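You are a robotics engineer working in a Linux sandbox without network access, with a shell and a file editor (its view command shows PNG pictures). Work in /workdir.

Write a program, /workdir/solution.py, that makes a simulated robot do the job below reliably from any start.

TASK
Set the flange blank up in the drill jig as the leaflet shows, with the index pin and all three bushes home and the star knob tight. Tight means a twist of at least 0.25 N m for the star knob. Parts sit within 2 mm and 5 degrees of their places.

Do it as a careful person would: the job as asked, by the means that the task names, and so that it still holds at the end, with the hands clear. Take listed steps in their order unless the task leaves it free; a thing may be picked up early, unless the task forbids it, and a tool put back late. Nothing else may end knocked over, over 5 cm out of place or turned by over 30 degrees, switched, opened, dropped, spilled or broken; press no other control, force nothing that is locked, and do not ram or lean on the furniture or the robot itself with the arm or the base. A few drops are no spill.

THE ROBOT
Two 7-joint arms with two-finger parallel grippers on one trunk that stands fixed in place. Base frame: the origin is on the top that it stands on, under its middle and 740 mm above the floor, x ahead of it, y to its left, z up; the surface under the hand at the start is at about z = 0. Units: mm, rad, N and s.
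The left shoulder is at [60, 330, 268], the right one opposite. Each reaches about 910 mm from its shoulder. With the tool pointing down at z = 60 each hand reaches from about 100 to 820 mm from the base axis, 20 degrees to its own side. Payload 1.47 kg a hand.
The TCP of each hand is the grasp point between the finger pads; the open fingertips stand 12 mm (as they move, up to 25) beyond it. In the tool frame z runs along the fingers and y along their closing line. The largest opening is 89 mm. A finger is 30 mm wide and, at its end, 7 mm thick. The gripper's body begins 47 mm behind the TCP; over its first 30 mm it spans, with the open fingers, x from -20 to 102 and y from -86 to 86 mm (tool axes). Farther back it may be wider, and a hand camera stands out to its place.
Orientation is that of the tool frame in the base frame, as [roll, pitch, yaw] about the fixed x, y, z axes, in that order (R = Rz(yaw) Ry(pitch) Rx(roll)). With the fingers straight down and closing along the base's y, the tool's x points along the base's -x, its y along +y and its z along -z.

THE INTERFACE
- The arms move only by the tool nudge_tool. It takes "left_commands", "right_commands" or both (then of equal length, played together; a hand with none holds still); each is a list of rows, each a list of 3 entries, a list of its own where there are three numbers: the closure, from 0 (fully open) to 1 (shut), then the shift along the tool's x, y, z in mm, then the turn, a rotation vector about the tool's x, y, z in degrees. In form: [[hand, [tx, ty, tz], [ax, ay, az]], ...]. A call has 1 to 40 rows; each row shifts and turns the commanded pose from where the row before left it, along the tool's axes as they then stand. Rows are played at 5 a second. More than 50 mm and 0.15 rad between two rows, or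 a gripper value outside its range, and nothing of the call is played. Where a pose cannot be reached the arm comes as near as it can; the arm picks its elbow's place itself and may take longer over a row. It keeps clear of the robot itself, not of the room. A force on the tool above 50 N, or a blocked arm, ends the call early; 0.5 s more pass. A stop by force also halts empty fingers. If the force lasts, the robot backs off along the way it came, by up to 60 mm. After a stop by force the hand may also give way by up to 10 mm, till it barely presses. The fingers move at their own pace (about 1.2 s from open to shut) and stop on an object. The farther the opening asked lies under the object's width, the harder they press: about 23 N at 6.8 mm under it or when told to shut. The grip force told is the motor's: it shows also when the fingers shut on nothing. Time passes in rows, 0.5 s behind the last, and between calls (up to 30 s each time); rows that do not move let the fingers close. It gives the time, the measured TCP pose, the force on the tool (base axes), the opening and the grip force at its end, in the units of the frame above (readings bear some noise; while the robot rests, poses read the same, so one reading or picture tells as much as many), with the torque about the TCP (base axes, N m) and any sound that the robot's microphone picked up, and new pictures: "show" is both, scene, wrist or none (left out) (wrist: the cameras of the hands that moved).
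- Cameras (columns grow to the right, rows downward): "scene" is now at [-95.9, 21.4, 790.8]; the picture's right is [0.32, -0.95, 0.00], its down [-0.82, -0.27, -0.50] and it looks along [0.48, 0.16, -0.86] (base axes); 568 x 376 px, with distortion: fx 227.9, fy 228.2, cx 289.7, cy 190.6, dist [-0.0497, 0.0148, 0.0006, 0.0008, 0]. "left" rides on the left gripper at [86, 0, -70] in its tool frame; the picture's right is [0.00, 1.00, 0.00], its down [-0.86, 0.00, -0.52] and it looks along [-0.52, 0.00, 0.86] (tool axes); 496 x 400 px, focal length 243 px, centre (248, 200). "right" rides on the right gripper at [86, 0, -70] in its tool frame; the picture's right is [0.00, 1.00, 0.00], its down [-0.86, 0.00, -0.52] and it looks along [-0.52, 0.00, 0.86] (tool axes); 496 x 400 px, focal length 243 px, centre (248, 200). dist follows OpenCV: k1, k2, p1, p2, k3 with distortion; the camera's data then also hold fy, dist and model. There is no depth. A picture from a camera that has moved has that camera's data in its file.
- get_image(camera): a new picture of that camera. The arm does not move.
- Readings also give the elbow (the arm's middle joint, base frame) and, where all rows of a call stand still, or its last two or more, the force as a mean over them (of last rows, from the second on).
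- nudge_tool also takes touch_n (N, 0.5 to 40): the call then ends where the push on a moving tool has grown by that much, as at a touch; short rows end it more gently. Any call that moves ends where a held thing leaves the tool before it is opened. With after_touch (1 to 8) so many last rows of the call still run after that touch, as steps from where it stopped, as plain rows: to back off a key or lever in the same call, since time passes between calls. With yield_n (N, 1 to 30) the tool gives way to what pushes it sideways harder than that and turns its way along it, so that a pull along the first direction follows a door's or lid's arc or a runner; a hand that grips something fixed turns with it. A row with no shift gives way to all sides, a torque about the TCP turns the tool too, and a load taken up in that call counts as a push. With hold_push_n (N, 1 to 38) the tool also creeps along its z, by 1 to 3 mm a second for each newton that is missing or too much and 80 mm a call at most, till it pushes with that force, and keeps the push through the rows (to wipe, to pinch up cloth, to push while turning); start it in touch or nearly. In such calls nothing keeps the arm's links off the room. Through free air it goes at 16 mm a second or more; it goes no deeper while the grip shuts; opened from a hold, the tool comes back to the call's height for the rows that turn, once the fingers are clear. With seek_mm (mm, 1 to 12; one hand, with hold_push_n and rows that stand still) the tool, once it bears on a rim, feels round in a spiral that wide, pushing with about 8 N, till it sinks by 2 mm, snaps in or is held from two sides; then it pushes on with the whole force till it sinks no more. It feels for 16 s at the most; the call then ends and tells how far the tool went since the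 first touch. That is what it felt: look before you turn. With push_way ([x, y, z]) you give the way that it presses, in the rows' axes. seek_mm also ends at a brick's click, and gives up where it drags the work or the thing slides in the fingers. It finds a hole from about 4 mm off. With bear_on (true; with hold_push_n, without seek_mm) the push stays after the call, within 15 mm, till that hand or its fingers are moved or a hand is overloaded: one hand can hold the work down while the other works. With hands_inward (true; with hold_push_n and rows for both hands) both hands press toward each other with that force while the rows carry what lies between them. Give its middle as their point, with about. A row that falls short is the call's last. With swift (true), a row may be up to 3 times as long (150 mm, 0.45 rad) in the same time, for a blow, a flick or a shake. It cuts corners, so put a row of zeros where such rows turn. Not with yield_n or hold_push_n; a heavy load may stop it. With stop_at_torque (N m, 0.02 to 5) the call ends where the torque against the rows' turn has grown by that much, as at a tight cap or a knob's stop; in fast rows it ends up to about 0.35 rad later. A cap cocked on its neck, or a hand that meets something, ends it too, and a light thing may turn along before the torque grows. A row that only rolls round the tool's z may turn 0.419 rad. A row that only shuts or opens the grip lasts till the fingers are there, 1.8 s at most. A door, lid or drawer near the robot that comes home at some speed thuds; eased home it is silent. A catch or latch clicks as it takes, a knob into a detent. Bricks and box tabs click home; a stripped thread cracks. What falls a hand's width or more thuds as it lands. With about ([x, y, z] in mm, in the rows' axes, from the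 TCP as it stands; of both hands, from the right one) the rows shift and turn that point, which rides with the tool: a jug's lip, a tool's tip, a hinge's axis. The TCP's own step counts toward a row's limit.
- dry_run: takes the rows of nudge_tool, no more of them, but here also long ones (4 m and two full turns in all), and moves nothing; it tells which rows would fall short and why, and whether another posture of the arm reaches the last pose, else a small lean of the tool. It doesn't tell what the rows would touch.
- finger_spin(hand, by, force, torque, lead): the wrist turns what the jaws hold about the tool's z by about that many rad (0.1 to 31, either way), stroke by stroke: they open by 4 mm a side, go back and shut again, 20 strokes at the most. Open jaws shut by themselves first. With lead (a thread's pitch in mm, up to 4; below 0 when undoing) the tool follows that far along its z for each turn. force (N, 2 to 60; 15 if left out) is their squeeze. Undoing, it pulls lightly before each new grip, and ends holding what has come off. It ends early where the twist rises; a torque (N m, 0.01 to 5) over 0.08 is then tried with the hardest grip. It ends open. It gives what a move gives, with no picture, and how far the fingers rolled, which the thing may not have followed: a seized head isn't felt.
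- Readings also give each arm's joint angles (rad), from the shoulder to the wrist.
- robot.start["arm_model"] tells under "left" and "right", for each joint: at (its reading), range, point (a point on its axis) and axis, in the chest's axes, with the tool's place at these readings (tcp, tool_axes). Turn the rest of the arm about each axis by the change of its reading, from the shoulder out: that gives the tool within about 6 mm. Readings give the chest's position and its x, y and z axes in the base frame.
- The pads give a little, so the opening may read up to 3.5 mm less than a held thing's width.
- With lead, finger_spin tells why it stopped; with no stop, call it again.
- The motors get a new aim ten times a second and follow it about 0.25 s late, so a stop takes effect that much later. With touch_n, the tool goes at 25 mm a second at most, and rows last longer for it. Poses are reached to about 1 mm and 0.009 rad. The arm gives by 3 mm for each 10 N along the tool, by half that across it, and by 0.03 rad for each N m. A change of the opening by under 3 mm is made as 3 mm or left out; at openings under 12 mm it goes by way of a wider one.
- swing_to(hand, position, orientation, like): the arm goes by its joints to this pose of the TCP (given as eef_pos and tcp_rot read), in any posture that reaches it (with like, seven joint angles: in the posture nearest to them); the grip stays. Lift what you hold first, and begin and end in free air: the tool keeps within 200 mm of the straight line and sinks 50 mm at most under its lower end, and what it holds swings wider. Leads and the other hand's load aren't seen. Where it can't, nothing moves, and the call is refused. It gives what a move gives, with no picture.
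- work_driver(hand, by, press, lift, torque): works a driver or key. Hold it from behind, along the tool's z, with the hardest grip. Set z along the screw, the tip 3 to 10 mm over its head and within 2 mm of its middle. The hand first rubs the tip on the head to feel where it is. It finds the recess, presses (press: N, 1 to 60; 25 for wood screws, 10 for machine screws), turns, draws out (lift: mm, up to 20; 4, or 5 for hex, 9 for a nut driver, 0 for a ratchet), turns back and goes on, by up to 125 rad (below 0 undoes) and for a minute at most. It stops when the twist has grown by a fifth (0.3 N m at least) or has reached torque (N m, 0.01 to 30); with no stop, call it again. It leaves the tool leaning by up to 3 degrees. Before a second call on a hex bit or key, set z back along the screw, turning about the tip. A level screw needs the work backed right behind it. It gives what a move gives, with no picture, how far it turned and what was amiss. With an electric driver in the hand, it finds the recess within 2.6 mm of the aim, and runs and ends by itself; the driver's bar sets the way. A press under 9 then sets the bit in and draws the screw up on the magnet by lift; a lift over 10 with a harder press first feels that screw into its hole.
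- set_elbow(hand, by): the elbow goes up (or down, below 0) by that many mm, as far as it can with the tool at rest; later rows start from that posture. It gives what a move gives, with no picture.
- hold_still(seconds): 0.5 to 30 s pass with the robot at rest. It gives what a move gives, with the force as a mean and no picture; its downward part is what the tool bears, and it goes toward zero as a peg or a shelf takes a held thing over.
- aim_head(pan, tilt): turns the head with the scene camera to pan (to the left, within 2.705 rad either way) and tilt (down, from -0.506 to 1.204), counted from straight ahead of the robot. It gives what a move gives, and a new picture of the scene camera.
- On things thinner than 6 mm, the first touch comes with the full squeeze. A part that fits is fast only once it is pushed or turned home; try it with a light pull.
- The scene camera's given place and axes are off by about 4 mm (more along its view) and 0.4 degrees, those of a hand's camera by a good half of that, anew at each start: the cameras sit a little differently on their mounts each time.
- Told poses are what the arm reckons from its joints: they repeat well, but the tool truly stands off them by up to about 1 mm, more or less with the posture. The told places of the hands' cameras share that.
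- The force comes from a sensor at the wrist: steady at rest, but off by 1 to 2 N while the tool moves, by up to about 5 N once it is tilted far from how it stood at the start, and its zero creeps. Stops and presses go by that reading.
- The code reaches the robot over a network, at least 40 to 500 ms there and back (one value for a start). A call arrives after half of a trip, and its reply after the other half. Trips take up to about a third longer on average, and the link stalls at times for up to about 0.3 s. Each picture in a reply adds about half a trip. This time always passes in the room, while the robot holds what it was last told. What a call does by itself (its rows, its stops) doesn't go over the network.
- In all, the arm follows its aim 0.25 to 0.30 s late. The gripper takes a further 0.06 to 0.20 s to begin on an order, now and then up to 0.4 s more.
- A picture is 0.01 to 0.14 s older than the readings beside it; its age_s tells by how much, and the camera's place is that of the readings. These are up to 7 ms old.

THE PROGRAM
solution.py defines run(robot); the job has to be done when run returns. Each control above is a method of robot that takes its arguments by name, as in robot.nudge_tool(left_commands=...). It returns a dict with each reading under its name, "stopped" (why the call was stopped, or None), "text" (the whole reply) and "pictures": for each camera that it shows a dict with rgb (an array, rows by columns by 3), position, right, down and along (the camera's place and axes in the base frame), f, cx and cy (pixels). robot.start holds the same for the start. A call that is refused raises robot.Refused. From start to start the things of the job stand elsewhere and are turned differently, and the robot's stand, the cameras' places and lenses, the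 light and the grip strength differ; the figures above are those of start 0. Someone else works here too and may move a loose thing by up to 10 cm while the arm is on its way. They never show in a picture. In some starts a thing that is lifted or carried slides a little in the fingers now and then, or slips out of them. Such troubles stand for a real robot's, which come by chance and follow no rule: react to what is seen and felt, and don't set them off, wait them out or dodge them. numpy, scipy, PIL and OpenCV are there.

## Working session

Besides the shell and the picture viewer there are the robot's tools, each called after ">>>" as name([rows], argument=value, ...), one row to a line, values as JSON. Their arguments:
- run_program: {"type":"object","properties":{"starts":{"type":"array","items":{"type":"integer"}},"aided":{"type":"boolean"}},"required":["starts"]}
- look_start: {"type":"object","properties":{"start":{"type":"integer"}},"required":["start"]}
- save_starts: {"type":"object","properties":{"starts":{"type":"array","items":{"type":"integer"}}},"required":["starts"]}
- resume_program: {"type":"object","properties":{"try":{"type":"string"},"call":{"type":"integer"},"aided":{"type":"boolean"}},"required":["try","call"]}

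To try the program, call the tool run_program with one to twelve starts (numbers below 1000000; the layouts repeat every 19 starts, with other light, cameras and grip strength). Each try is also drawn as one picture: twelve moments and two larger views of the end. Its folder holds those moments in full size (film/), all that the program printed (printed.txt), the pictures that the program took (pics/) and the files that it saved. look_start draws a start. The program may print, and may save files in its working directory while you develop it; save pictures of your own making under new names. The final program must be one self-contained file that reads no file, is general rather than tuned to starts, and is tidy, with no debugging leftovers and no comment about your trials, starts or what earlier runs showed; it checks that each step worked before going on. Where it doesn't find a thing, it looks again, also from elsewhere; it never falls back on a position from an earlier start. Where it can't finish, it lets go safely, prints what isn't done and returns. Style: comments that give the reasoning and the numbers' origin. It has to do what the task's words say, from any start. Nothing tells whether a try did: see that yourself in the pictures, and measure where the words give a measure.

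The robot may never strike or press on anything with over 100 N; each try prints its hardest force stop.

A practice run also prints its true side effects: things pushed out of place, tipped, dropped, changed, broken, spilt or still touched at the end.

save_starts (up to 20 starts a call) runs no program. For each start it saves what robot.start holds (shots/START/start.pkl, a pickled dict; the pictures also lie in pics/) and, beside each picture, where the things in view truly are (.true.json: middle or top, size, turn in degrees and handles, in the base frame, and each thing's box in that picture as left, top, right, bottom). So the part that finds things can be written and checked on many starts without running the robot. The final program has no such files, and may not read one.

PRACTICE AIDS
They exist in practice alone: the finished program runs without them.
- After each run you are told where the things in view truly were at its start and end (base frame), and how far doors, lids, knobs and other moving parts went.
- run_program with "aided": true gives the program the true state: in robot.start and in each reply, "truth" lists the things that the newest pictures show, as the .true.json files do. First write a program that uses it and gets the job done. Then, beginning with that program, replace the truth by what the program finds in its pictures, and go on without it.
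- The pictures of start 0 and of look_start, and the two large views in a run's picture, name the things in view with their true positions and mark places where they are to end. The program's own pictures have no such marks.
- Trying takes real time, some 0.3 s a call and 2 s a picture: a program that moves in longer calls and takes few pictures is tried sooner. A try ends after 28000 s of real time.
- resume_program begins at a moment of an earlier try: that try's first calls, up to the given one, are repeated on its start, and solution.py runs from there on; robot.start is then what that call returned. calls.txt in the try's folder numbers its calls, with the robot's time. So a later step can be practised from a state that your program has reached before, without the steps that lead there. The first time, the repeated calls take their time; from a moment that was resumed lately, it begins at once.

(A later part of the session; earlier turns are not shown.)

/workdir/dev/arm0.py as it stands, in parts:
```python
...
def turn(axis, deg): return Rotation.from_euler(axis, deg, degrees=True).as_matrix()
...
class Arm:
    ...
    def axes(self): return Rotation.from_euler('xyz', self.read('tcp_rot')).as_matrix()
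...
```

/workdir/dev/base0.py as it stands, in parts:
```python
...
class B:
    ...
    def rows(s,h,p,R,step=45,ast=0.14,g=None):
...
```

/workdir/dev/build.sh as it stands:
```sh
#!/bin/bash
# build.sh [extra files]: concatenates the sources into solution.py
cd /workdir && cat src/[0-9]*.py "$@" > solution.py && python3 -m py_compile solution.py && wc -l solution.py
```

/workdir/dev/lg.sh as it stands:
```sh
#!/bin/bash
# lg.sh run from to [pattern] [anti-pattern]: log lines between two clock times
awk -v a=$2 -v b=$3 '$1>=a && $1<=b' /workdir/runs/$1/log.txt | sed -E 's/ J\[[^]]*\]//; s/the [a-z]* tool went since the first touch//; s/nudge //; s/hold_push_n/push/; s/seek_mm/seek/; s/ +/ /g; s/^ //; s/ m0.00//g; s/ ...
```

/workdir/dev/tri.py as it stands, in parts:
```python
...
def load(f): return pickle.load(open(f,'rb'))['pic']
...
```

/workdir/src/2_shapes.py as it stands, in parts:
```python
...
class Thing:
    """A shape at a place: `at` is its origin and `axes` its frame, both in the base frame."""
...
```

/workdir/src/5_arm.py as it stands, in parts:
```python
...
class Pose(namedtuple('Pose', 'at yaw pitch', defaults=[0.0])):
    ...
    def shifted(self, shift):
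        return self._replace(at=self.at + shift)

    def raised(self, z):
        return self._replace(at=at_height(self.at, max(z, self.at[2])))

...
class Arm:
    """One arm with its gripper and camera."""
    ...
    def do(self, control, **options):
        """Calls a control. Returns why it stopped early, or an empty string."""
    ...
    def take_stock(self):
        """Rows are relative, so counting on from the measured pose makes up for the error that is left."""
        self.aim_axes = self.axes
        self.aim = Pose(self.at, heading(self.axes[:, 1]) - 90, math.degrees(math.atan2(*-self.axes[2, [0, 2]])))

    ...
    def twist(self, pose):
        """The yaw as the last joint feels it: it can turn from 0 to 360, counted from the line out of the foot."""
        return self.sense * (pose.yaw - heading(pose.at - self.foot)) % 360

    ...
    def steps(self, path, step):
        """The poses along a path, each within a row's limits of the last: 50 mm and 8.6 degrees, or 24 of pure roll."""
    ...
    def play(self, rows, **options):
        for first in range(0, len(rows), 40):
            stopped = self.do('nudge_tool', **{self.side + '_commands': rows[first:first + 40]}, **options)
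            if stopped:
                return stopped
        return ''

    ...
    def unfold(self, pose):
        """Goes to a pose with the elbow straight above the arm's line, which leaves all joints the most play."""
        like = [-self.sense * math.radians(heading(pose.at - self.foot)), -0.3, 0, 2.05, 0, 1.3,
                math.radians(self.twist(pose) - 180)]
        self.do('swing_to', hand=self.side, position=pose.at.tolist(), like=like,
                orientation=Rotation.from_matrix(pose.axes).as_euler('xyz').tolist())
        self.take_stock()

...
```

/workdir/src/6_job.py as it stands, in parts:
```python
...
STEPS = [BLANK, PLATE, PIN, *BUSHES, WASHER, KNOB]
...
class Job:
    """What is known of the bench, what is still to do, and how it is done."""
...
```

>>> run_program(starts=[300,301,302,303,304,305,306,307,308,309,310,311])

```text
start 300: the program ran to its end; ended at 465 s after 199 calls; force stops 0; side effects: none; picture: runs/041_start300/film.png
truly, at the start (base frame, mm): flange blank middle [262.0, 220.0, 15.0], turned 22.0 degrees; jig plate middle [452.0, 268.0, 13.0], turned -50.0 degrees; drill bush middle [238.0, -99.0, 12.0], turned 74.0 degrees; drill bush middle [244.0, 44.0, 12.0], turned -62.0 degrees; drill bush middle [385.0, -92.0, 12.0], turned -30.0 degrees; index pin middle [475.0, -29.0, 22.0], turned 71.0 degrees; clamp washer middle [201.0, -202.0, 5.0], turned -19.0 degrees; star knob middle [264.0, -11.0, 14.0], turned -160.0 degrees; flange jig leaflet middle [660.0, 81.0, 133.0], turned -91.0 degrees; bush block middle [460.0, -220.0, 11.0], turned -90.0 degrees
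truly, at the end (base frame, mm): flange blank middle [390.0, 50.0, 41.0], turned 7.0 degrees; jig plate middle [390.0, 33.0, 49.0], turned -90.0 degrees; drill bush middle [356.0, 30.0, 48.0], turned 180.0 degrees; drill bush middle [424.0, 30.0, 48.0], turned 162.0 degrees; drill bush middle [390.0, 89.0, 48.0], turned 135.0 degrees; index pin middle [390.0, -24.0, 44.0], turned 71.0 degrees; clamp washer middle [391.0, 50.0, 66.0], turned -11.0 degrees; star knob middle [390.0, 50.0, 85.0], turned 9.0 degrees
The jig is set up and the star knob is tight.

start 301: the program ran to its end; ended at 489 s after 189 calls; force stops 0; side effects: none; picture: runs/041_start301/film.png
truly, at the start (base frame, mm): flange blank middle [269.0, 149.0, 15.0], turned -18.0 degrees; jig plate middle [325.0, 365.0, 13.0], turned 128.0 degrees; drill bush middle [170.0, -93.0, 12.0], turned 76.0 degrees; drill bush middle [256.0, -52.0, 12.0], turned 92.0 degrees; drill bush middle [343.0, -99.0, 12.0], turned 123.0 degrees; index pin middle [207.0, -140.0, 22.0], turned 78.0 degrees; clamp washer middle [242.0, 40.0, 5.0], turned 108.0 degrees; star knob middle [469.0, -408.0, 14.0], turned -97.0 degrees; bush block middle [460.0, -220.0, 11.0], turned -90.0 degrees; flange jig leaflet middle [629.0, -73.0, 133.0], turned -97.0 degrees
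truly, at the end (base frame, mm): flange blank middle [390.0, 50.0, 41.0], turned -19.0 degrees; jig plate middle [390.0, 34.0, 49.0], turned -90.0 degrees; drill bush middle [356.0, 31.0, 48.0], turned 165.0 degrees; drill bush middle [390.0, 89.0, 48.0], turned 17.0 degrees; drill bush middle [424.0, 31.0, 48.0], turned 84.0 degrees; index pin middle [390.0, -24.0, 44.0], turned 109.0 degrees; clamp washer middle [390.0, 51.0, 66.0], turned 93.0 degrees; star knob middle [390.0, 50.0, 85.0], turned -175.0 degrees
The jig is set up and the star knob is tight.

start 302: the program ran to its end; ended at 501 s after 290 calls; force stops 0; side effects: none; picture: runs/041_start302/film.png
truly, at the start (base frame, mm): flange blank middle [542.0, 573.0, 15.0], turned 64.0 degrees; jig plate middle [353.0, 391.0, 13.0], turned 100.0 degrees; drill bush middle [517.0, 150.0, 12.0], turned -91.0 degrees; drill bush middle [284.0, -116.0, 12.0], turned -174.0 degrees; drill bush middle [560.0, -267.0, 12.0], turned -53.0 degrees; index pin middle [348.0, 30.0, 22.0], turned -42.0 degrees; clamp washer middle [218.0, 32.0, 5.0], turned 18.0 degrees; star knob middle [564.0, -164.0, 14.0], turned -92.0 degrees; flange jig leaflet middle [653.0, 253.0, 133.0], turned -82.0 degrees; bush block middle [460.0, -70.0, 11.0], turned -90.0 degrees
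truly, at the end (base frame, mm): flange blank middle [390.0, 200.0, 41.0], turned 19.0 degrees; jig plate middle [390.0, 184.0, 49.0], turned -90.0 degrees; drill bush middle [424.0, 181.0, 48.0], turned -92.0 degrees; drill bush middle [206.0, -82.0, 10.0], turned 109.0 degrees; index pin middle [390.0, 126.0, 44.0], turned 173.0 degrees; clamp washer middle [218.0, 32.0, 5.0], turned 18.0 degrees; star knob middle [564.0, -164.0, 14.0], turned -92.0 degrees; bush block middle [460.0, -70.0, 11.0], turned -90.0 degrees
Setback: the index pin slipped out of the fingers.
Setback: the drill bush slipped out of the fingers.
Setback: the fingers did not get down to the drill bush.
Setback: the left hand did not arrive: out of reach.
Setback: the left hand did not arrive: out of reach.
Setback: the left hand did not arrive: out of reach.
Setback: the left hand did not arrive: out of reach.
Setback: the left hand did not arrive: out of reach.
Setback: the left hand did not arrive: out of reach.
Setback: the left hand did not arrive: out of reach.
Setback: the left hand did not arrive: out of reach.
Setback: the left hand did not arrive: out of reach.
Setback: the left hand did not arrive: out of reach.
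Setback: the left hand did not arrive: out of reach.
Setback: the left hand did not arrive: out of reach.
Setback: the left hand did not arrive: out of reach.
Setback: the left hand did not arrive: out of reach.
Setback: the left hand did not arrive: out of reach.
Setback: the left hand did not arrive: out of reach.
Setback: the left hand did not arrive: out of reach.
Setback: the left hand did not arrive: out of reach.
Setback: the left hand did not arrive: out of reach.
Setback: the left hand did not arrive: out of reach.
Setback: the left hand did not arrive: out of reach.
Not done: the drill bush is not fitted.
Not done: the clamp washer is not fitted.
Not done: the star knob is not fitted.
Not done: the star knob is not tight.

start 303: the program ran to its end; ended at 1083 s after 554 calls; force stops 0; side effects: none; picture: runs/041_start303/film.png
truly, at the start (base frame, mm): flange blank middle [211.0, 195.0, 15.0], turned 148.0 degrees; jig plate middle [364.0, 441.0, 13.0], turned 97.0 degrees; drill bush middle [518.0, -151.0, 12.0], turned 26.0 degrees; drill bush middle [321.0, -36.0, 12.0], turned 168.0 degrees; drill bush middle [478.0, 10.0, 12.0], turned -134.0 degrees; index pin middle [210.0, -5.0, 22.0], turned -1.0 degrees; clamp washer middle [440.0, 153.0, 5.0], turned 118.0 degrees; star knob middle [200.0, -258.0, 14.0], turned -47.0 degrees; bush block middle [410.0, -170.0, 11.0], turned -90.0 degrees; flange jig leaflet middle [628.0, 103.0, 133.0], turned -92.0 degrees
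truly, at the end (base frame, mm): flange blank middle [340.0, 100.0, 41.0], turned 157.0 degrees; jig plate middle [340.0, 84.0, 49.0], turned -90.0 degrees; drill bush middle [509.0, -82.0, 10.0], turned -116.0 degrees; drill bush middle [374.0, 81.0, 48.0], turned -130.0 degrees; drill bush middle [340.0, 139.0, 48.0], turned 122.0 degrees; index pin middle [340.0, 26.0, 44.0], turned 14.0 degrees; clamp washer middle [440.0, 153.0, 5.0], turned 118.0 degrees; star knob middle [200.0, -258.0, 14.0], turned -47.0 degrees
Setback: the drill bush slipped out of the fingers.
Setback: no hand can get at the drill bush.
Setback: no hand can get at the drill bush.
Setback: the drill bush was not found.
Setback: no hand can get at the drill bush.
Setback: the drill bush was not found.
Setback: no hand can get at the drill bush.
Setback: the drill bush was not found.
Setback: no hand can get at the drill bush.
Setback: the drill bush was not found.
Setback: the fingers did not get down to the drill bush.
Setback: no hand can get at the drill bush.
Setback: the fingers did not get down to the drill bush.
Setback: no hand can get at the drill bush.
Setback: no hand can get at the drill bush.
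Setback: the drill bush was not found.
Setback: no hand can get at the drill bush.
Setback: the drill bush was not found.
Setback: no hand can get at the drill bush.
Setback: no hand can get at the drill bush.
Not done: the drill bush is not fitted.
Not done: the clamp washer is not fitted.
Not done: the star knob is not fitted.
Not done: the star knob is not tight.

start 304: the program ran to its end; ended at 710 s after 330 calls; force stops 0; side effects: none; picture: runs/041_start304/film.png
truly, at the start (base frame, mm): flange blank middle [253.0, 158.0, 15.0], turned -47.0 degrees; jig plate middle [443.0, 390.0, 13.0], turned -25.0 degrees; drill bush middle [584.0, -144.0, 12.0], turned 88.0 degrees; drill bush middle [495.0, -13.0, 10.0], turned 91.0 degrees; index pin middle [498.0, 77.0, 22.0], turned 100.0 degrees; clamp washer middle [480.0, 189.0, 5.0], turned 124.0 degrees; bush block middle [441.0, -77.0, 11.0], turned -88.0 degrees; flange jig leaflet middle [668.0, 189.0, 133.0], turned -87.0 degrees; sealed tin middle [700.0, -380.0, 35.0], turned -102.0 degrees
truly, at the end (base frame, mm): jig plate middle [390.0, 133.0, 49.0], turned -90.0 degrees; drill bush middle [357.0, 130.0, 48.0], turned -98.0 degrees; drill bush middle [424.0, 130.0, 48.0], turned -162.0 degrees; drill bush middle [390.0, 189.0, 48.0], turned 126.0 degrees; index pin middle [390.0, 76.0, 44.0], turned 89.0 degrees; clamp washer middle [390.0, 149.0, 66.0], turned 146.0 degrees; star knob middle [390.0, 150.0, 85.0], turned 174.0 degrees
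Setback: the drill bush does not stand as it did.
Setback: the drill bush slipped out of the fingers.
Setback: the drill bush slipped out of the fingers.
The jig is set up and the star knob is tight.

start 305: the program ran to its end; ended at 636 s after 228 calls; force stops 0; side effects: none; picture: runs/041_start305/film.png
truly, at the start (base frame, mm): flange blank middle [208.0, 255.0, 15.0], turned 5.0 degrees; jig plate middle [363.0, 263.0, 13.0], turned -92.0 degrees; drill bush middle [150.0, -119.0, 12.0], turned -6.0 degrees; drill bush middle [462.0, 166.0, 12.0], turned 35.0 degrees; drill bush middle [272.0, -169.0, 12.0], turned 178.0 degrees; index pin middle [464.0, 6.0, 22.0], turned -34.0 degrees; clamp washer middle [179.0, 38.0, 5.0], turned 96.0 degrees; star knob middle [520.0, -222.0, 14.0], turned -19.0 degrees; bush block middle [410.0, -170.0, 11.0], turned -90.0 degrees; flange jig leaflet middle [627.0, 102.0, 133.0], turned -91.0 degrees; sealed tin middle [650.0, -430.0, 35.0], turned -102.0 degrees
truly, at the end (base frame, mm): jig plate middle [340.0, 84.0, 49.0], turned -90.0 degrees; drill bush middle [306.0, 81.0, 48.0], turned 163.0 degrees; drill bush middle [374.0, 81.0, 48.0], turned 170.0 degrees; drill bush middle [340.0, 139.0, 48.0], turned -93.0 degrees; index pin middle [340.0, 26.0, 44.0], turned -20.0 degrees; clamp washer middle [341.0, 100.0, 66.0], turned 126.0 degrees; star knob middle [340.0, 100.0, 85.0], turned -46.0 degrees
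Setback: the jig plate slipped out of the fingers.
The jig is set up and the star knob is tight.

start 306: the program ran to its end; ended at 907 s after 426 calls; force stops 0; side effects: none; picture: runs/041_start306/film.png
truly, at the start (base frame, mm): flange blank middle [483.0, 303.0, 15.0], turned 93.0 degrees; jig plate middle [439.0, 103.0, 13.0], turned -79.0 degrees; drill bush middle [598.0, -333.0, 12.0], turned -132.0 degrees; drill bush middle [466.0, -160.0, 12.0], turned 113.0 degrees; drill bush middle [471.0, -110.0, 12.0], turned 54.0 degrees; index pin middle [213.0, -402.0, 22.0], turned -141.0 degrees; clamp washer middle [330.0, -323.0, 5.0], turned 155.0 degrees; star knob middle [247.0, -145.0, 14.0], turned -83.0 degrees; flange jig leaflet middle [653.0, -16.0, 133.0], turned -94.0 degrees; bush block middle [460.0, -320.0, 11.0], turned -90.0 degrees
truly, at the end (base frame, mm): flange blank middle [390.0, -50.0, 41.0], turned 49.0 degrees; jig plate middle [390.0, -66.0, 49.0], turned -90.0 degrees; drill bush middle [390.0, -11.0, 48.0], turned 24.0 degrees; drill bush middle [356.0, -69.0, 48.0], turned 6.0 degrees; drill bush middle [423.0, -69.0, 48.0], turned 156.0 degrees; index pin middle [390.0, -124.0, 44.0], turned -53.0 degrees; clamp washer middle [390.0, -50.0, 66.0], turned -160.0 degrees; star knob middle [390.0, -50.0, 85.0], turned 3.0 degrees
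Setback: the drill bush slipped out of the fingers.
Setback: the drill bush does not stand as it did.
Setback: no hand can get at the drill bush.
Setback: the drill bush slipped out of the fingers.
Setback: the drill bush slipped out of the fingers.
The jig is set up and the star knob is tight.

start 307: the program ran to its end; ended at 679 s after 307 calls; force stops 0; side effects: none; picture: runs/041_start307/film.png
truly, at the start (base frame, mm): flange blank middle [244.0, 172.0, 15.0], turned 121.0 degrees; jig plate middle [392.0, 365.0, 13.0], turned 111.0 degrees; drill bush middle [311.0, -47.0, 12.0], turned -56.0 degrees; drill bush middle [285.0, -109.0, 12.0], turned 124.0 degrees; drill bush middle [479.0, 44.0, 12.0], turned 148.0 degrees; index pin middle [414.0, -83.0, 22.0], turned -179.0 degrees; clamp washer middle [260.0, -168.0, 5.0], turned -107.0 degrees; star knob middle [561.0, -253.0, 14.0], turned 21.0 degrees; bush block middle [460.0, -220.0, 11.0], turned -90.0 degrees; flange jig leaflet middle [670.0, 52.0, 133.0], turned -92.0 degrees
truly, at the end (base frame, mm): flange blank middle [390.0, 50.0, 41.0], turned 122.0 degrees; jig plate middle [390.0, 33.0, 49.0], turned -90.0 degrees; drill bush middle [356.0, 30.0, 48.0], turned -38.0 degrees; drill bush middle [390.0, 89.0, 48.0], turned -116.0 degrees; drill bush middle [424.0, 30.0, 48.0], turned 118.0 degrees; index pin middle [390.0, -24.0, 44.0], turned -168.0 degrees; star knob middle [390.0, 50.0, 85.0], turned 13.0 degrees
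Setback: the jig plate slipped out of the fingers.
Setback: the jig plate does not stand as it did.
Setback: the drill bush slipped out of the fingers.
The jig is set up and the star knob is tight.

start 308: the program ran to its end; ended at 596 s after 241 calls; force stops 0; side effects: none; picture: runs/041_start308/film.png
truly, at the start (base frame, mm): flange blank middle [228.0, 294.0, 15.0], turned -88.0 degrees; jig plate middle [292.0, 522.0, 13.0], turned -155.0 degrees; drill bush middle [131.0, 110.0, 12.0], turned -163.0 degrees; drill bush middle [432.0, 152.0, 12.0], turned 168.0 degrees; drill bush middle [429.0, -233.0, 12.0], turned 74.0 degrees; index pin middle [171.0, -103.0, 22.0], turned 2.0 degrees; clamp washer middle [417.0, 44.0, 5.0], turned -12.0 degrees; star knob middle [112.0, -18.0, 14.0], turned -62.0 degrees; bush block middle [360.0, -120.0, 11.0], turned -90.0 degrees; flange jig leaflet middle [576.0, 130.0, 133.0], turned -89.0 degrees
truly, at the end (base frame, mm): jig plate middle [290.0, 133.0, 49.0], turned -90.0 degrees; drill bush middle [290.0, 189.0, 48.0], turned 138.0 degrees; drill bush middle [256.0, 130.0, 48.0], turned -172.0 degrees; drill bush middle [324.0, 130.0, 48.0], turned 75.0 degrees; index pin middle [290.0, 76.0, 44.0], turned 31.0 degrees; clamp washer middle [291.0, 150.0, 66.0], turned -12.0 degrees; star knob middle [290.0, 150.0, 85.0], turned -18.0 degrees; chip brush middle [588.0, 625.0, 6.0], turned -72.0 degrees
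Setback: the drill bush does not stand as it did.
The jig is set up and the star knob is tight.

start 309: the program ran to its end; ended at 573 s after 211 calls; force stops 0; side effects: none; picture: runs/041_start309/film.png
truly, at the start (base frame, mm): flange blank middle [192.0, 288.0, 15.0], turned -46.0 degrees; jig plate middle [465.0, 530.0, 13.0], turned 118.0 degrees; drill bush middle [308.0, -43.0, 12.0], turned 53.0 degrees; drill bush middle [145.0, 174.0, 12.0], turned 76.0 degrees; drill bush middle [257.0, 2.0, 12.0], turned 23.0 degrees; index pin middle [210.0, 12.0, 22.0], turned 90.0 degrees; clamp washer middle [305.0, 65.0, 5.0], turned -24.0 degrees; star knob middle [319.0, -210.0, 14.0], turned 12.0 degrees; flange jig leaflet middle [593.0, 130.0, 133.0], turned -98.0 degrees; bush block middle [410.0, -70.0, 11.0], turned -90.0 degrees
truly, at the end (base frame, mm): jig plate middle [340.0, 184.0, 49.0], turned -90.0 degrees; drill bush middle [340.0, 239.0, 48.0], turned -21.0 degrees; drill bush middle [306.0, 181.0, 48.0], turned 23.0 degrees; drill bush middle [373.0, 181.0, 48.0], turned -52.0 degrees; index pin middle [340.0, 126.0, 44.0], turned 112.0 degrees; clamp washer middle [340.0, 200.0, 66.0], turned -8.0 degrees; star knob middle [340.0, 200.0, 85.0], turned 139.0 degrees
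The jig is set up and the star knob is tight.

start 310: the program ran to its end; ended at 500 s after 210 calls; force stops 0; side effects: none; picture: runs/041_start310/film.png
truly, at the start (base frame, mm): flange blank middle [212.0, 231.0, 15.0], turned 19.0 degrees; jig plate middle [409.0, 77.0, 13.0], turned -34.0 degrees; drill bush middle [489.0, -70.0, 12.0], turned -23.0 degrees; drill bush middle [276.0, -173.0, 12.0], turned 51.0 degrees; drill bush middle [531.0, -198.0, 12.0], turned -104.0 degrees; index pin middle [364.0, -203.0, 22.0], turned 67.0 degrees; clamp washer middle [243.0, 29.0, 5.0], turned -45.0 degrees; star knob middle [133.0, -236.0, 14.0], turned 169.0 degrees; bush block middle [460.0, -320.0, 11.0], turned -90.0 degrees; flange jig leaflet middle [669.0, -17.0, 133.0], turned -87.0 degrees
truly, at the end (base frame, mm): flange blank middle [390.0, -50.0, 41.0], turned 11.0 degrees; jig plate middle [390.0, -66.0, 49.0], turned -90.0 degrees; drill bush middle [423.0, -69.0, 48.0], turned 127.0 degrees; drill bush middle [356.0, -70.0, 48.0], turned 173.0 degrees; drill bush middle [389.0, -11.0, 48.0], turned -179.0 degrees; index pin middle [390.0, -124.0, 44.0], turned 80.0 degrees; clamp washer middle [390.0, -50.0, 67.0], turned -60.0 degrees; star knob middle [390.0, -50.0, 85.0], turned -115.0 degrees
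The jig is set up and the star knob is tight.

start 311: the program ran to its end; ended at 654 s after 240 calls; force stops 0; side effects: none; picture: runs/041_start311/film.png
truly, at the start (base frame, mm): flange blank middle [195.0, 187.0, 15.0], turned -134.0 degrees; jig plate middle [403.0, 257.0, 13.0], turned 70.0 degrees; drill bush middle [501.0, -159.0, 12.0], turned -74.0 degrees; drill bush middle [471.0, -308.0, 12.0], turned 58.0 degrees; drill bush middle [279.0, -174.0, 12.0], turned -176.0 degrees; index pin middle [334.0, -79.0, 22.0], turned 155.0 degrees; clamp washer middle [445.0, 52.0, 5.0], turned 26.0 degrees; star knob middle [237.0, -109.0, 14.0], turned -10.0 degrees; bush block middle [410.0, -220.0, 11.0], turned -90.0 degrees; flange jig leaflet middle [611.0, 113.0, 133.0], turned -89.0 degrees; sealed tin middle [650.0, -480.0, 35.0], turned -102.0 degrees
truly, at the end (base frame, mm): jig plate middle [340.0, 33.0, 49.0], turned -90.0 degrees; drill bush middle [374.0, 30.0, 48.0], turned 1.0 degrees; drill bush middle [340.0, 89.0, 48.0], turned 147.0 degrees; drill bush middle [306.0, 31.0, 48.0], turned 124.0 degrees; index pin middle [340.0, -24.0, 44.0], turned 153.0 degrees; clamp washer middle [340.0, 50.0, 66.0], turned 20.0 degrees; star knob middle [340.0, 50.0, 85.0], turned 32.0 degrees
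Setback: the jig plate does not stand as it did.
The jig is set up and the star knob is tight.
```

View /workdir/runs/041_start302/film.png

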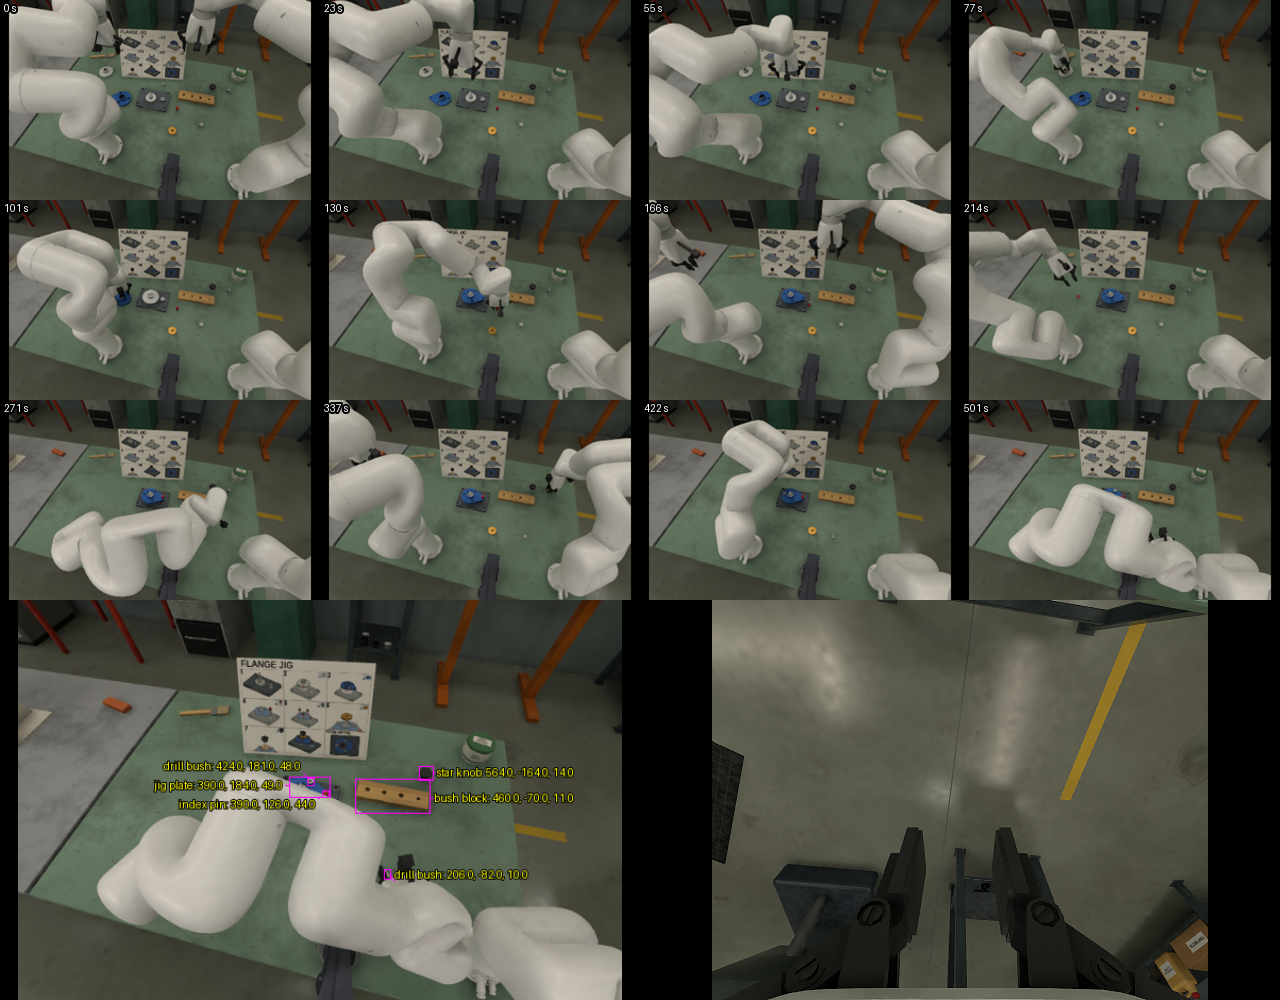

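View /workdir/runs/041_start303/film.png

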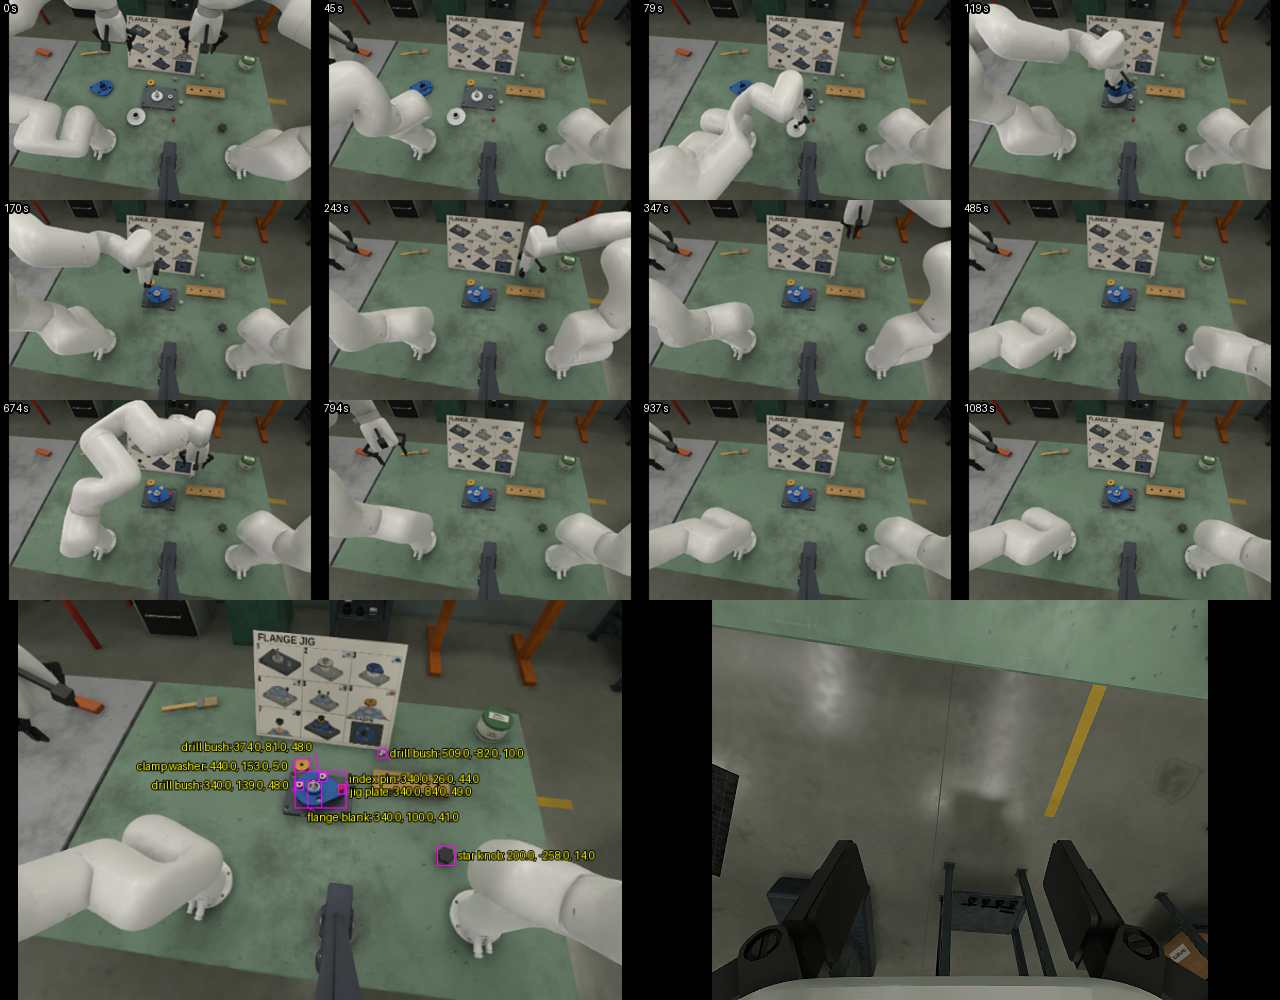

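```bash
cd /workdir; ls runs/041_start302 runs/041_start302/film; ls runs/041_start302/pics | tail -8; tail -50 runs/041_start302/calls.txt | tr '\n' ';'
```

```text
runs/041_start302:
calls.txt
film
film.png
pics
printed.txt
solution.py

runs/041_start302/film:
00_0s.png
01_23s.png
02_55s.png
03_77s.png
04_101s.png
05_130s.png
06_166s.png
07_214s.png
08_271s.png
09_337s.png
10_422s.png
11_501s.png
297_left.json
297_left.png
301_left.json
301_left.png
305_left.json
305_left.png
307_left.json
307_left.png
241 436.6 s nudge_tool;242 436.8 s dry_run;243 438.7 s nudge_tool;244 439.5 s nudge_tool;245 440.9 s nudge_tool;246 441.8 s nudge_tool;247 442.8 s nudge_tool;248 444.5 s nudge_tool;249 445.9 s nudge_tool;250 451.0 s nudge_tool;251 451.9 s nudge_tool;252 453.5 s nudge_tool;253 456.1 s nudge_tool;254 457.8 s nudge_tool;255 458.9 s nudge_tool;256 459.7 s nudge_tool;257 460.2 s dry_run;258 464.6 s nudge_tool;259 466.5 s set_elbow;260 467.3 s nudge_tool;261 467.6 s dry_run;262 475.1 s nudge_tool;263 475.9 s nudge_tool;264 477.3 s nudge_tool;265 478.2 s nudge_tool;266 480.4 s nudge_tool;267 481.4 s nudge_tool;268 482.3 s nudge_tool;269 483.1 s nudge_tool;270 484.0 s nudge_tool;271 484.8 s nudge_tool;272 485.7 s nudge_tool;273 486.5 s nudge_tool;274 487.4 s nudge_tool;275 488.2 s nudge_tool;276 489.3 s nudge_tool;277 490.1 s nudge_tool;278 491.0 s nudge_tool;279 491.8 s nudge_tool;280 492.7 s nudge_tool;281 493.5 s nudge_tool;282 494.4 s nudge_tool;283 495.2 s nudge_tool;284 496.1 s nudge_tool;285 496.9 s nudge_tool;286 497.8 s nudge_tool;287 498.6 s nudge_tool;288 499.6 s nudge_tool;289 500.4 s nudge_tool;290 501.3 s nudge_tool;
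```

```bash
cd /workdir && cp solution.py dev/final_v1.py && dev/build.sh dev/debug.py
```

```text
1692 solution.py
```

>>> run_program(starts=[302,303], aided=true)

```text
start 302: the program ran to its end; ended at 535 s after 216 calls; force stops 0; side effects: none; picture: runs/042_start302/film.png
truly, at the start (base frame, mm): flange blank middle [542.0, 573.0, 15.0], turned 64.0 degrees; jig plate middle [353.0, 391.0, 13.0], turned 100.0 degrees; drill bush middle [517.0, 150.0, 12.0], turned -91.0 degrees; drill bush middle [284.0, -116.0, 12.0], turned -174.0 degrees; drill bush middle [560.0, -267.0, 12.0], turned -53.0 degrees; index pin middle [348.0, 30.0, 22.0], turned -42.0 degrees; clamp washer middle [218.0, 32.0, 5.0], turned 18.0 degrees; star knob middle [564.0, -164.0, 14.0], turned -92.0 degrees; flange jig leaflet middle [653.0, 253.0, 133.0], turned -82.0 degrees; bush block middle [460.0, -70.0, 11.0], turned -90.0 degrees
truly, at the end (base frame, mm): jig plate middle [390.0, 184.0, 49.0], turned -90.0 degrees; drill bush middle [356.0, 180.0, 48.0], turned -171.0 degrees; drill bush middle [424.0, 181.0, 48.0], turned -114.0 degrees; drill bush middle [390.0, 239.0, 48.0], turned -68.0 degrees; index pin middle [390.0, 126.0, 44.0], turned -23.0 degrees; clamp washer middle [390.0, 201.0, 66.0], turned 3.0 degrees; star knob middle [390.0, 200.0, 85.0], turned -104.0 degrees
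The jig is set up and the star knob is tight.
clock 535.2

start 303: the program ran to its end; ended at 604 s after 273 calls; force stops 0; side effects: none; picture: runs/042_start303/film.png
truly, at the start (base frame, mm): flange blank middle [211.0, 195.0, 15.0], turned 148.0 degrees; jig plate middle [364.0, 441.0, 13.0], turned 97.0 degrees; drill bush middle [518.0, -151.0, 12.0], turned 26.0 degrees; drill bush middle [321.0, -36.0, 12.0], turned 168.0 degrees; drill bush middle [478.0, 10.0, 12.0], turned -134.0 degrees; index pin middle [210.0, -5.0, 22.0], turned -1.0 degrees; clamp washer middle [440.0, 153.0, 5.0], turned 118.0 degrees; star knob middle [200.0, -258.0, 14.0], turned -47.0 degrees; bush block middle [410.0, -170.0, 11.0], turned -90.0 degrees; flange jig leaflet middle [628.0, 103.0, 133.0], turned -92.0 degrees
truly, at the end (base frame, mm): jig plate middle [340.0, 84.0, 49.0], turned -90.0 degrees; drill bush middle [374.0, 80.0, 48.0], turned 115.0 degrees; drill bush middle [306.0, 81.0, 48.0], turned 111.0 degrees; drill bush middle [340.0, 139.0, 48.0], turned 121.0 degrees; index pin middle [340.0, 26.0, 44.0], turned 16.0 degrees; clamp washer middle [340.0, 99.0, 67.0], turned 101.0 degrees; star knob middle [340.0, 100.0, 85.0], turned 22.0 degrees
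Setback: the jig plate slipped out of the fingers.
Setback: the clamp washer slipped out of the fingers.
The jig is set up and the star knob is tight.
clock 603.8
```

```bash
cd /workdir && cat > dev/probe_stuck.py <<'EOF'

def run(robot):
    rep = robot.hold_still(seconds=0.5)
    arm = Arm.__new__(Arm); arm.robot, arm.side, arm.reply = robot, 'left', rep
    arm.sense = 1; arm.foot = np.array([60, 330, 0.]); arm.mount = np.zeros(6)
    arm.closure, arm.held = 1 - rep['left_grip_width'] / 89, None; arm.take_stock()
    def show(tag): print(tag, arm.aim.at, round(arm.aim.yaw), round(arm.aim.pitch), 'twist', round(arm.twist(arm.aim)), 'roll', np.round(arm.axes[2, 1], 2), arm.reply['left_joint angles'], arm.reply['left_elbow'], arm.reply['left_force'])
    show('start'); print('right', rep['right_eef_pos'], rep['right_elbow'], rep['right_joint angles'])
    for name, d in (('up', [0, 0, 60]), ('fwd', [50, 0, 0]), ('left', [0, 50, 0]), ('back', [-50, 0, 0]), ('right', [0, -50, 0]), ('upfwd', [40, 30, 40])):
        print(name, robot.dry_run(left_commands=arm.rows(arm.steps([arm.aim.shifted(np.array(d, float))], 20)))['text'][:420])
    print('level', robot.dry_run(left_commands=arm.rows(arm.steps([arm.aim._replace(pitch=0)], 20)))['text'][:420])
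    r = arm.play(arm.rows(arm.steps([arm.aim.raised(150)], 48))); print(arm.reply['text'][:700]); arm.take_stock(); show('after up')
    arm.do('set_elbow', hand='left', by=300); print(arm.reply['text'][:300]); arm.take_stock(); show('after elbow')
    try:
        arm.unfold(arm.aim.raised(200)._replace(pitch=0)); print(arm.reply['text'][:300]); show('after swing')
    except robot.Refused as e: print('refused', e)
EOF
dev/build.sh dev/probe_stuck.py; python3 - <<'EOF'
import json,pickle,glob
st=pickle.load(open(sorted(glob.glob('/workdir/shots/*/start.pkl'))[0],'rb'))
print(st['arm_model']['left']['range'])
import numpy as np
for f in sorted(glob.glob('/workdir/runs/041_start302/pics/*.json'))[-12:]:
    d=json.load(open(f)); print(f[-14:], d.get('position'), d.get('along'))
EOF
```

```text
1617 solution.py
[[-3.05433, 3.05433], [-2.02458, 2.05949], [-3.05433, 3.05433], [-0.05236, 3.15905], [-3.05433, 3.05433], [-1.65806, 3.10669], [-3.05433, 3.05433]]
/239_left.json [423.8, 121.8, 134.9] [0.5018, 0.1381, -0.8538]
/253_left.json [129.3, -170.4, 221.0] [0.4989, 0.1318, -0.8566]
/255_left.json [127.3, -171.8, 135.8] [0.4985, 0.1345, -0.8565]
/270_left.json [444.8, 414.6, 260.6] [-0.1188, 0.4021, -0.9078]
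/273_left.json [444.4, 421.6, 173.7] [-0.1216, 0.4044, -0.9064]
/284_left.json [377.5, 564.7, 219.5] [0.1284, -0.5037, -0.8543]
/286_left.json [374.7, 561.6, 136.7] [0.1372, -0.4955, -0.8577]
/292_left.json [496.3, 134.4, 220.3] [-0.4506, 0.2559, -0.8552]
/297_left.json [497.0, 136.8, 186.7] [-0.4476, 0.2593, -0.8558]
/301_left.json [278.8, 160.7, 220.3] [0.4902, 0.1615, -0.8565]
/305_left.json [174.1, -89.0, 259.7] [0.3956, 0.1371, -0.9082]
/307_left.json [177.5, -95.1, 173.6] [0.4031, 0.1384, -0.9046]
```

>>> resume_program(try="041_start302", call=266)

```text
start 302: the program ran to its end; ended at 486 s after 11 calls; force stops 0; side effects: none; picture: runs/043_start302/film.png
truly, at the start (base frame, mm): flange blank middle [542.0, 573.0, 15.0], turned 64.0 degrees; jig plate middle [353.0, 391.0, 13.0], turned 100.0 degrees; drill bush middle [517.0, 150.0, 12.0], turned -91.0 degrees; drill bush middle [284.0, -116.0, 12.0], turned -174.0 degrees; drill bush middle [560.0, -267.0, 12.0], turned -53.0 degrees; index pin middle [348.0, 30.0, 22.0], turned -42.0 degrees; clamp washer middle [218.0, 32.0, 5.0], turned 18.0 degrees; star knob middle [564.0, -164.0, 14.0], turned -92.0 degrees; flange jig leaflet middle [653.0, 253.0, 133.0], turned -82.0 degrees; bush block middle [460.0, -70.0, 11.0], turned -90.0 degrees
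truly, at the end (base frame, mm): flange blank middle [390.0, 200.0, 41.0], turned 19.0 degrees; jig plate middle [390.0, 184.0, 49.0], turned -90.0 degrees; drill bush middle [424.0, 181.0, 48.0], turned -92.0 degrees; drill bush middle [206.0, -82.0, 10.0], turned 109.0 degrees; index pin middle [390.0, 126.0, 44.0], turned 173.0 degrees; clamp washer middle [218.0, 32.0, 5.0], turned 18.0 degrees; bush block middle [460.0, -70.0, 11.0], turned -90.0 degrees
eet the other arm; short by 14.0 mm and 0.0 rad; another posture of the arm reaches the last pose)
left every row is in reach
back left hand would fall short: row 1, 2, 3 (row 1: the arm would meet the robot's body; short by 16.0 mm and 0.0 rad; another posture of the arm reaches the last pose)
right left hand would fall short: row 1, 2, 3 (row 1: the arm would meet the other arm; short by 17.0 mm and 0.0 rad; no clear posture reaches the last pose from here; it does with the tool turned by [0.105, -0.244, 0.0] rad about the base axes)
upfwd every row is in reach
level left hand would fall short: row 1, 2, 3, 4, 5, 6, 7, 8 (row 1: the arm would meet the other arm; short by 0.0 mm and 0.07 rad; another posture of the arm reaches the last pose)
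clock: 483.0
left_eef_pos: [188.9, -92.5, 67.4]
left_tcp_rot: [3.14, -0.976, 0.45]
left_force: [0.6, 0.2, 0.2]
left_ft_torque: [-0.04, 0.07, 0.0]
left_grip_width: 41.6
left_grasp_force: 0.1
left_joint angles: [1.991, 0.578, -0.374, 1.984, -0.658, 1.25, 2.492]
left_elbow: [-4.0, 139.1, 487.0]
left hand out of reach, approached as far as the arm can: row 1 (row 1: the arm would meet the other arm; short by 35.0 mm and 0.0 rad)
right_eef_pos: [283.2, -620.7, 319.5]
right_tcp_rot: [3.14, 0.004, 1.698]
right_force: [-0.2, -0.3, 0.2]
right_ft_torque: [0.06, -0.01, -0.01]
right_grip_width: 36.0
right_grasp_force: 0.1
right_joint angles: [0.225, -0.667, -0.836, 2.131, -0.478, 1.501, -2.154]
right_el
after up [188.9 -92.5  67.4] -154 -56 twist 279 roll 0.0 [1.991, 0.578, -0.374, 1.984, -0.658, 1.25, 2.492] [-4.0, 139.1, 487.0] [0.6, 0.2, 0.2]
clock: 483.9
left_eef_pos: [189.0, -92.5, 67.3]
left_tcp_rot: [3.14, -0.977, 0.45]
left_force: [0.6, 0.2, 0.3]
left_ft_torque: [-0.05, 0.08, 0.0]
left_grip_width: 41.6
left_grasp_force: 0.1
left_joint angles: [1.991, 0.578, -0.374, 1.984, -0.658, 1.251, 2.492]
left_elbow: [-4.9, 138.9, 487.0]
left h
after elbow [189.  -92.5  67.3] -154 -56 twist 279 roll 0.0 [1.991, 0.578, -0.374, 1.984, -0.658, 1.251, 2.492] [-4.9, 138.9, 487.0] [0.6, 0.2, 0.3]
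clock: 485.9
left_eef_pos: [189.1, -92.3, 200.1]
left_tcp_rot: [-3.141, -0.002, 0.445]
left_force: [0.2, -0.5, 0.3]
left_ft_torque: [0.06, 0.03, -0.01]
left_grip_width: 41.6
left_grasp_force: 0.1
left_joint angles: [1.353, -0.061, -0.077, 2.194, -0.007, 1.009, 1.726]
left_elbow: [71.0, 296.9, 564.1]
after swing [189.1 -92.3 200.1] -155 0 twist 278 roll -0.0 [1.353, -0.061, -0.077, 2.194, -0.007, 1.009, 1.726] [71.0, 296.9, 564.1] [0.2, -0.5, 0.3]
```

```bash
cd /workdir && tail -3 runs/041_start303/calls.txt; cat > dev/probe303.py <<'EOF'

_init2 = Job.__init__
def init2(self, robot):
    _init2(self, robot); self.todo = STEPS[5:]; self.jig = Thing('jig', [340, 100, 0], turn('z', -90))
Job.__init__ = init2
SETBACKS = 3
EOF
dev/build.sh dev/debug.py dev/probe303.py
```

```text
552 1071.3 s nudge_tool
553 1082.4 s nudge_tool
554 1083.2 s nudge_tool
1698 solution.py
```

>>> resume_program(try="041_start303", call=554, aided=true)

```text
start 303: the program ran to its end; ended at 1204 s after 59 calls; force stops 0; side effects: none; picture: runs/044_start303/film.png
truly, at the start (base frame, mm): flange blank middle [211.0, 195.0, 15.0], turned 148.0 degrees; jig plate middle [364.0, 441.0, 13.0], turned 97.0 degrees; drill bush middle [518.0, -151.0, 12.0], turned 26.0 degrees; drill bush middle [321.0, -36.0, 12.0], turned 168.0 degrees; drill bush middle [478.0, 10.0, 12.0], turned -134.0 degrees; index pin middle [210.0, -5.0, 22.0], turned -1.0 degrees; clamp washer middle [440.0, 153.0, 5.0], turned 118.0 degrees; star knob middle [200.0, -258.0, 14.0], turned -47.0 degrees; bush block middle [410.0, -170.0, 11.0], turned -90.0 degrees; flange jig leaflet middle [628.0, 103.0, 133.0], turned -92.0 degrees
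truly, at the end (base frame, mm): flange blank middle [340.0, 100.0, 41.0], turned 157.0 degrees; jig plate middle [340.0, 84.0, 49.0], turned -90.0 degrees; drill bush middle [509.0, -82.0, 10.0], turned -116.0 degrees; drill bush middle [374.0, 81.0, 48.0], turned -130.0 degrees; drill bush middle [340.0, 139.0, 48.0], turned 122.0 degrees; index pin middle [340.0, 26.0, 44.0], turned 14.0 degrees; clamp washer middle [440.0, 153.0, 5.0], turned 118.0 degrees; star knob middle [200.0, -258.0, 14.0], turned -47.0 degrees
Setback: no hand can get at the drill bush.
Setback: no hand can get at the drill bush.
Setback: no hand can get at the drill bush.
Not done: the drill bush is not fitted.
Not done: the clamp washer is not fitted.
Not done: the star knob is not fitted.
Not done: the star knob is not tight.
clock 1203.7
```

```bash
cd /workdir; W=220 N=40 dev/lg.sh 044_start303 1000 1300 'survey|askew|plan|!!|look' | grep -v 'look v[0-9]* [LR] P(\[[0-9. -]* 3[01]' ; ls runs/044_start303 | head -40 | tr '\n' ' '
```

```text
1086.7 > survey 
1114.9 . look v8 R P([316.6 -45.2 299.3] y19 p-25)
1114.9 = survey (<jig [340.0 100.0 0.0] y-90.0>)<bush [502.1 -80.3 8.4] y-32.0 t82.0 m0.73> <washer [440.8 150.8 0.0] m0.65> <knob [201.3 -260.2 0.0] y10.0 m0.86> cpu2.3
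1114.9 !! fetch no hand can get at the drill bush
1119.6 . look v9 R P([482.2 -79.4 150.2] y-12 p0)
1130.2 . look v10 L P([482.0 -85.2 148.8] y-2 p0)
1130.2 askew (v9 v10) <bush [503.8 -80.2 6.3] y-34.6 t59.1 m0.73> mid [511.9 -85.8 12.2] lean-35 floor0 TRUE [509 -82 10] y-116.0 t90
1130.2 !! fetch no hand can get at the drill bush
1130.2 > survey 
1138.5 . look v11 L P([252.1 596.9 298.3] y67 p-25)
1147.8 . look v14 L P([277.7 279.1 299.7] y11 p-25)
1165.5 = survey (<jig [340.0 100.0 0.0] y-90.0>)<washer [441.6 150.0 0.0] m0.64> <knob [201.3 -259.7 0.0] y10.0 m0.87> cpu2.1
1178.4 . look v19 L P([309.7 99.6 150.9] y1 p0)
1182.2 . look v20 L P([340.8 70.7 149.4] y90 p0)
1186.5 . look v21 L P([370.4 100.2 149.6] y-180 p0)
1192.3 . look v22 L P([340.1 129.4 150.6] y-89 p-0)
1192.3 askew (v19 v20 v21 v22) <bush [352.7 91.7 33.2] y1.9 t20.3 m1.10> mid [349.0 93.1 44.0] lean160 floor31 TRUE [374 81 48] y-130.0 t0
1192.3 !! fetch no hand can get at the drill bush
calls.txt film film.png log.txt pics printed.txt solution.py v001.pkl v002.pkl v003.pkl v004.pkl v005.pkl v006.pkl v007.pkl v008.pkl v009.pkl v010.pkl v011.pkl v012.pkl v013.pkl v014.pkl v015.pkl v016.pkl v017.pkl v018.pkl v019.pkl v020.pkl v021.pkl v022.pkl x009.pkl x019.pkl 
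```

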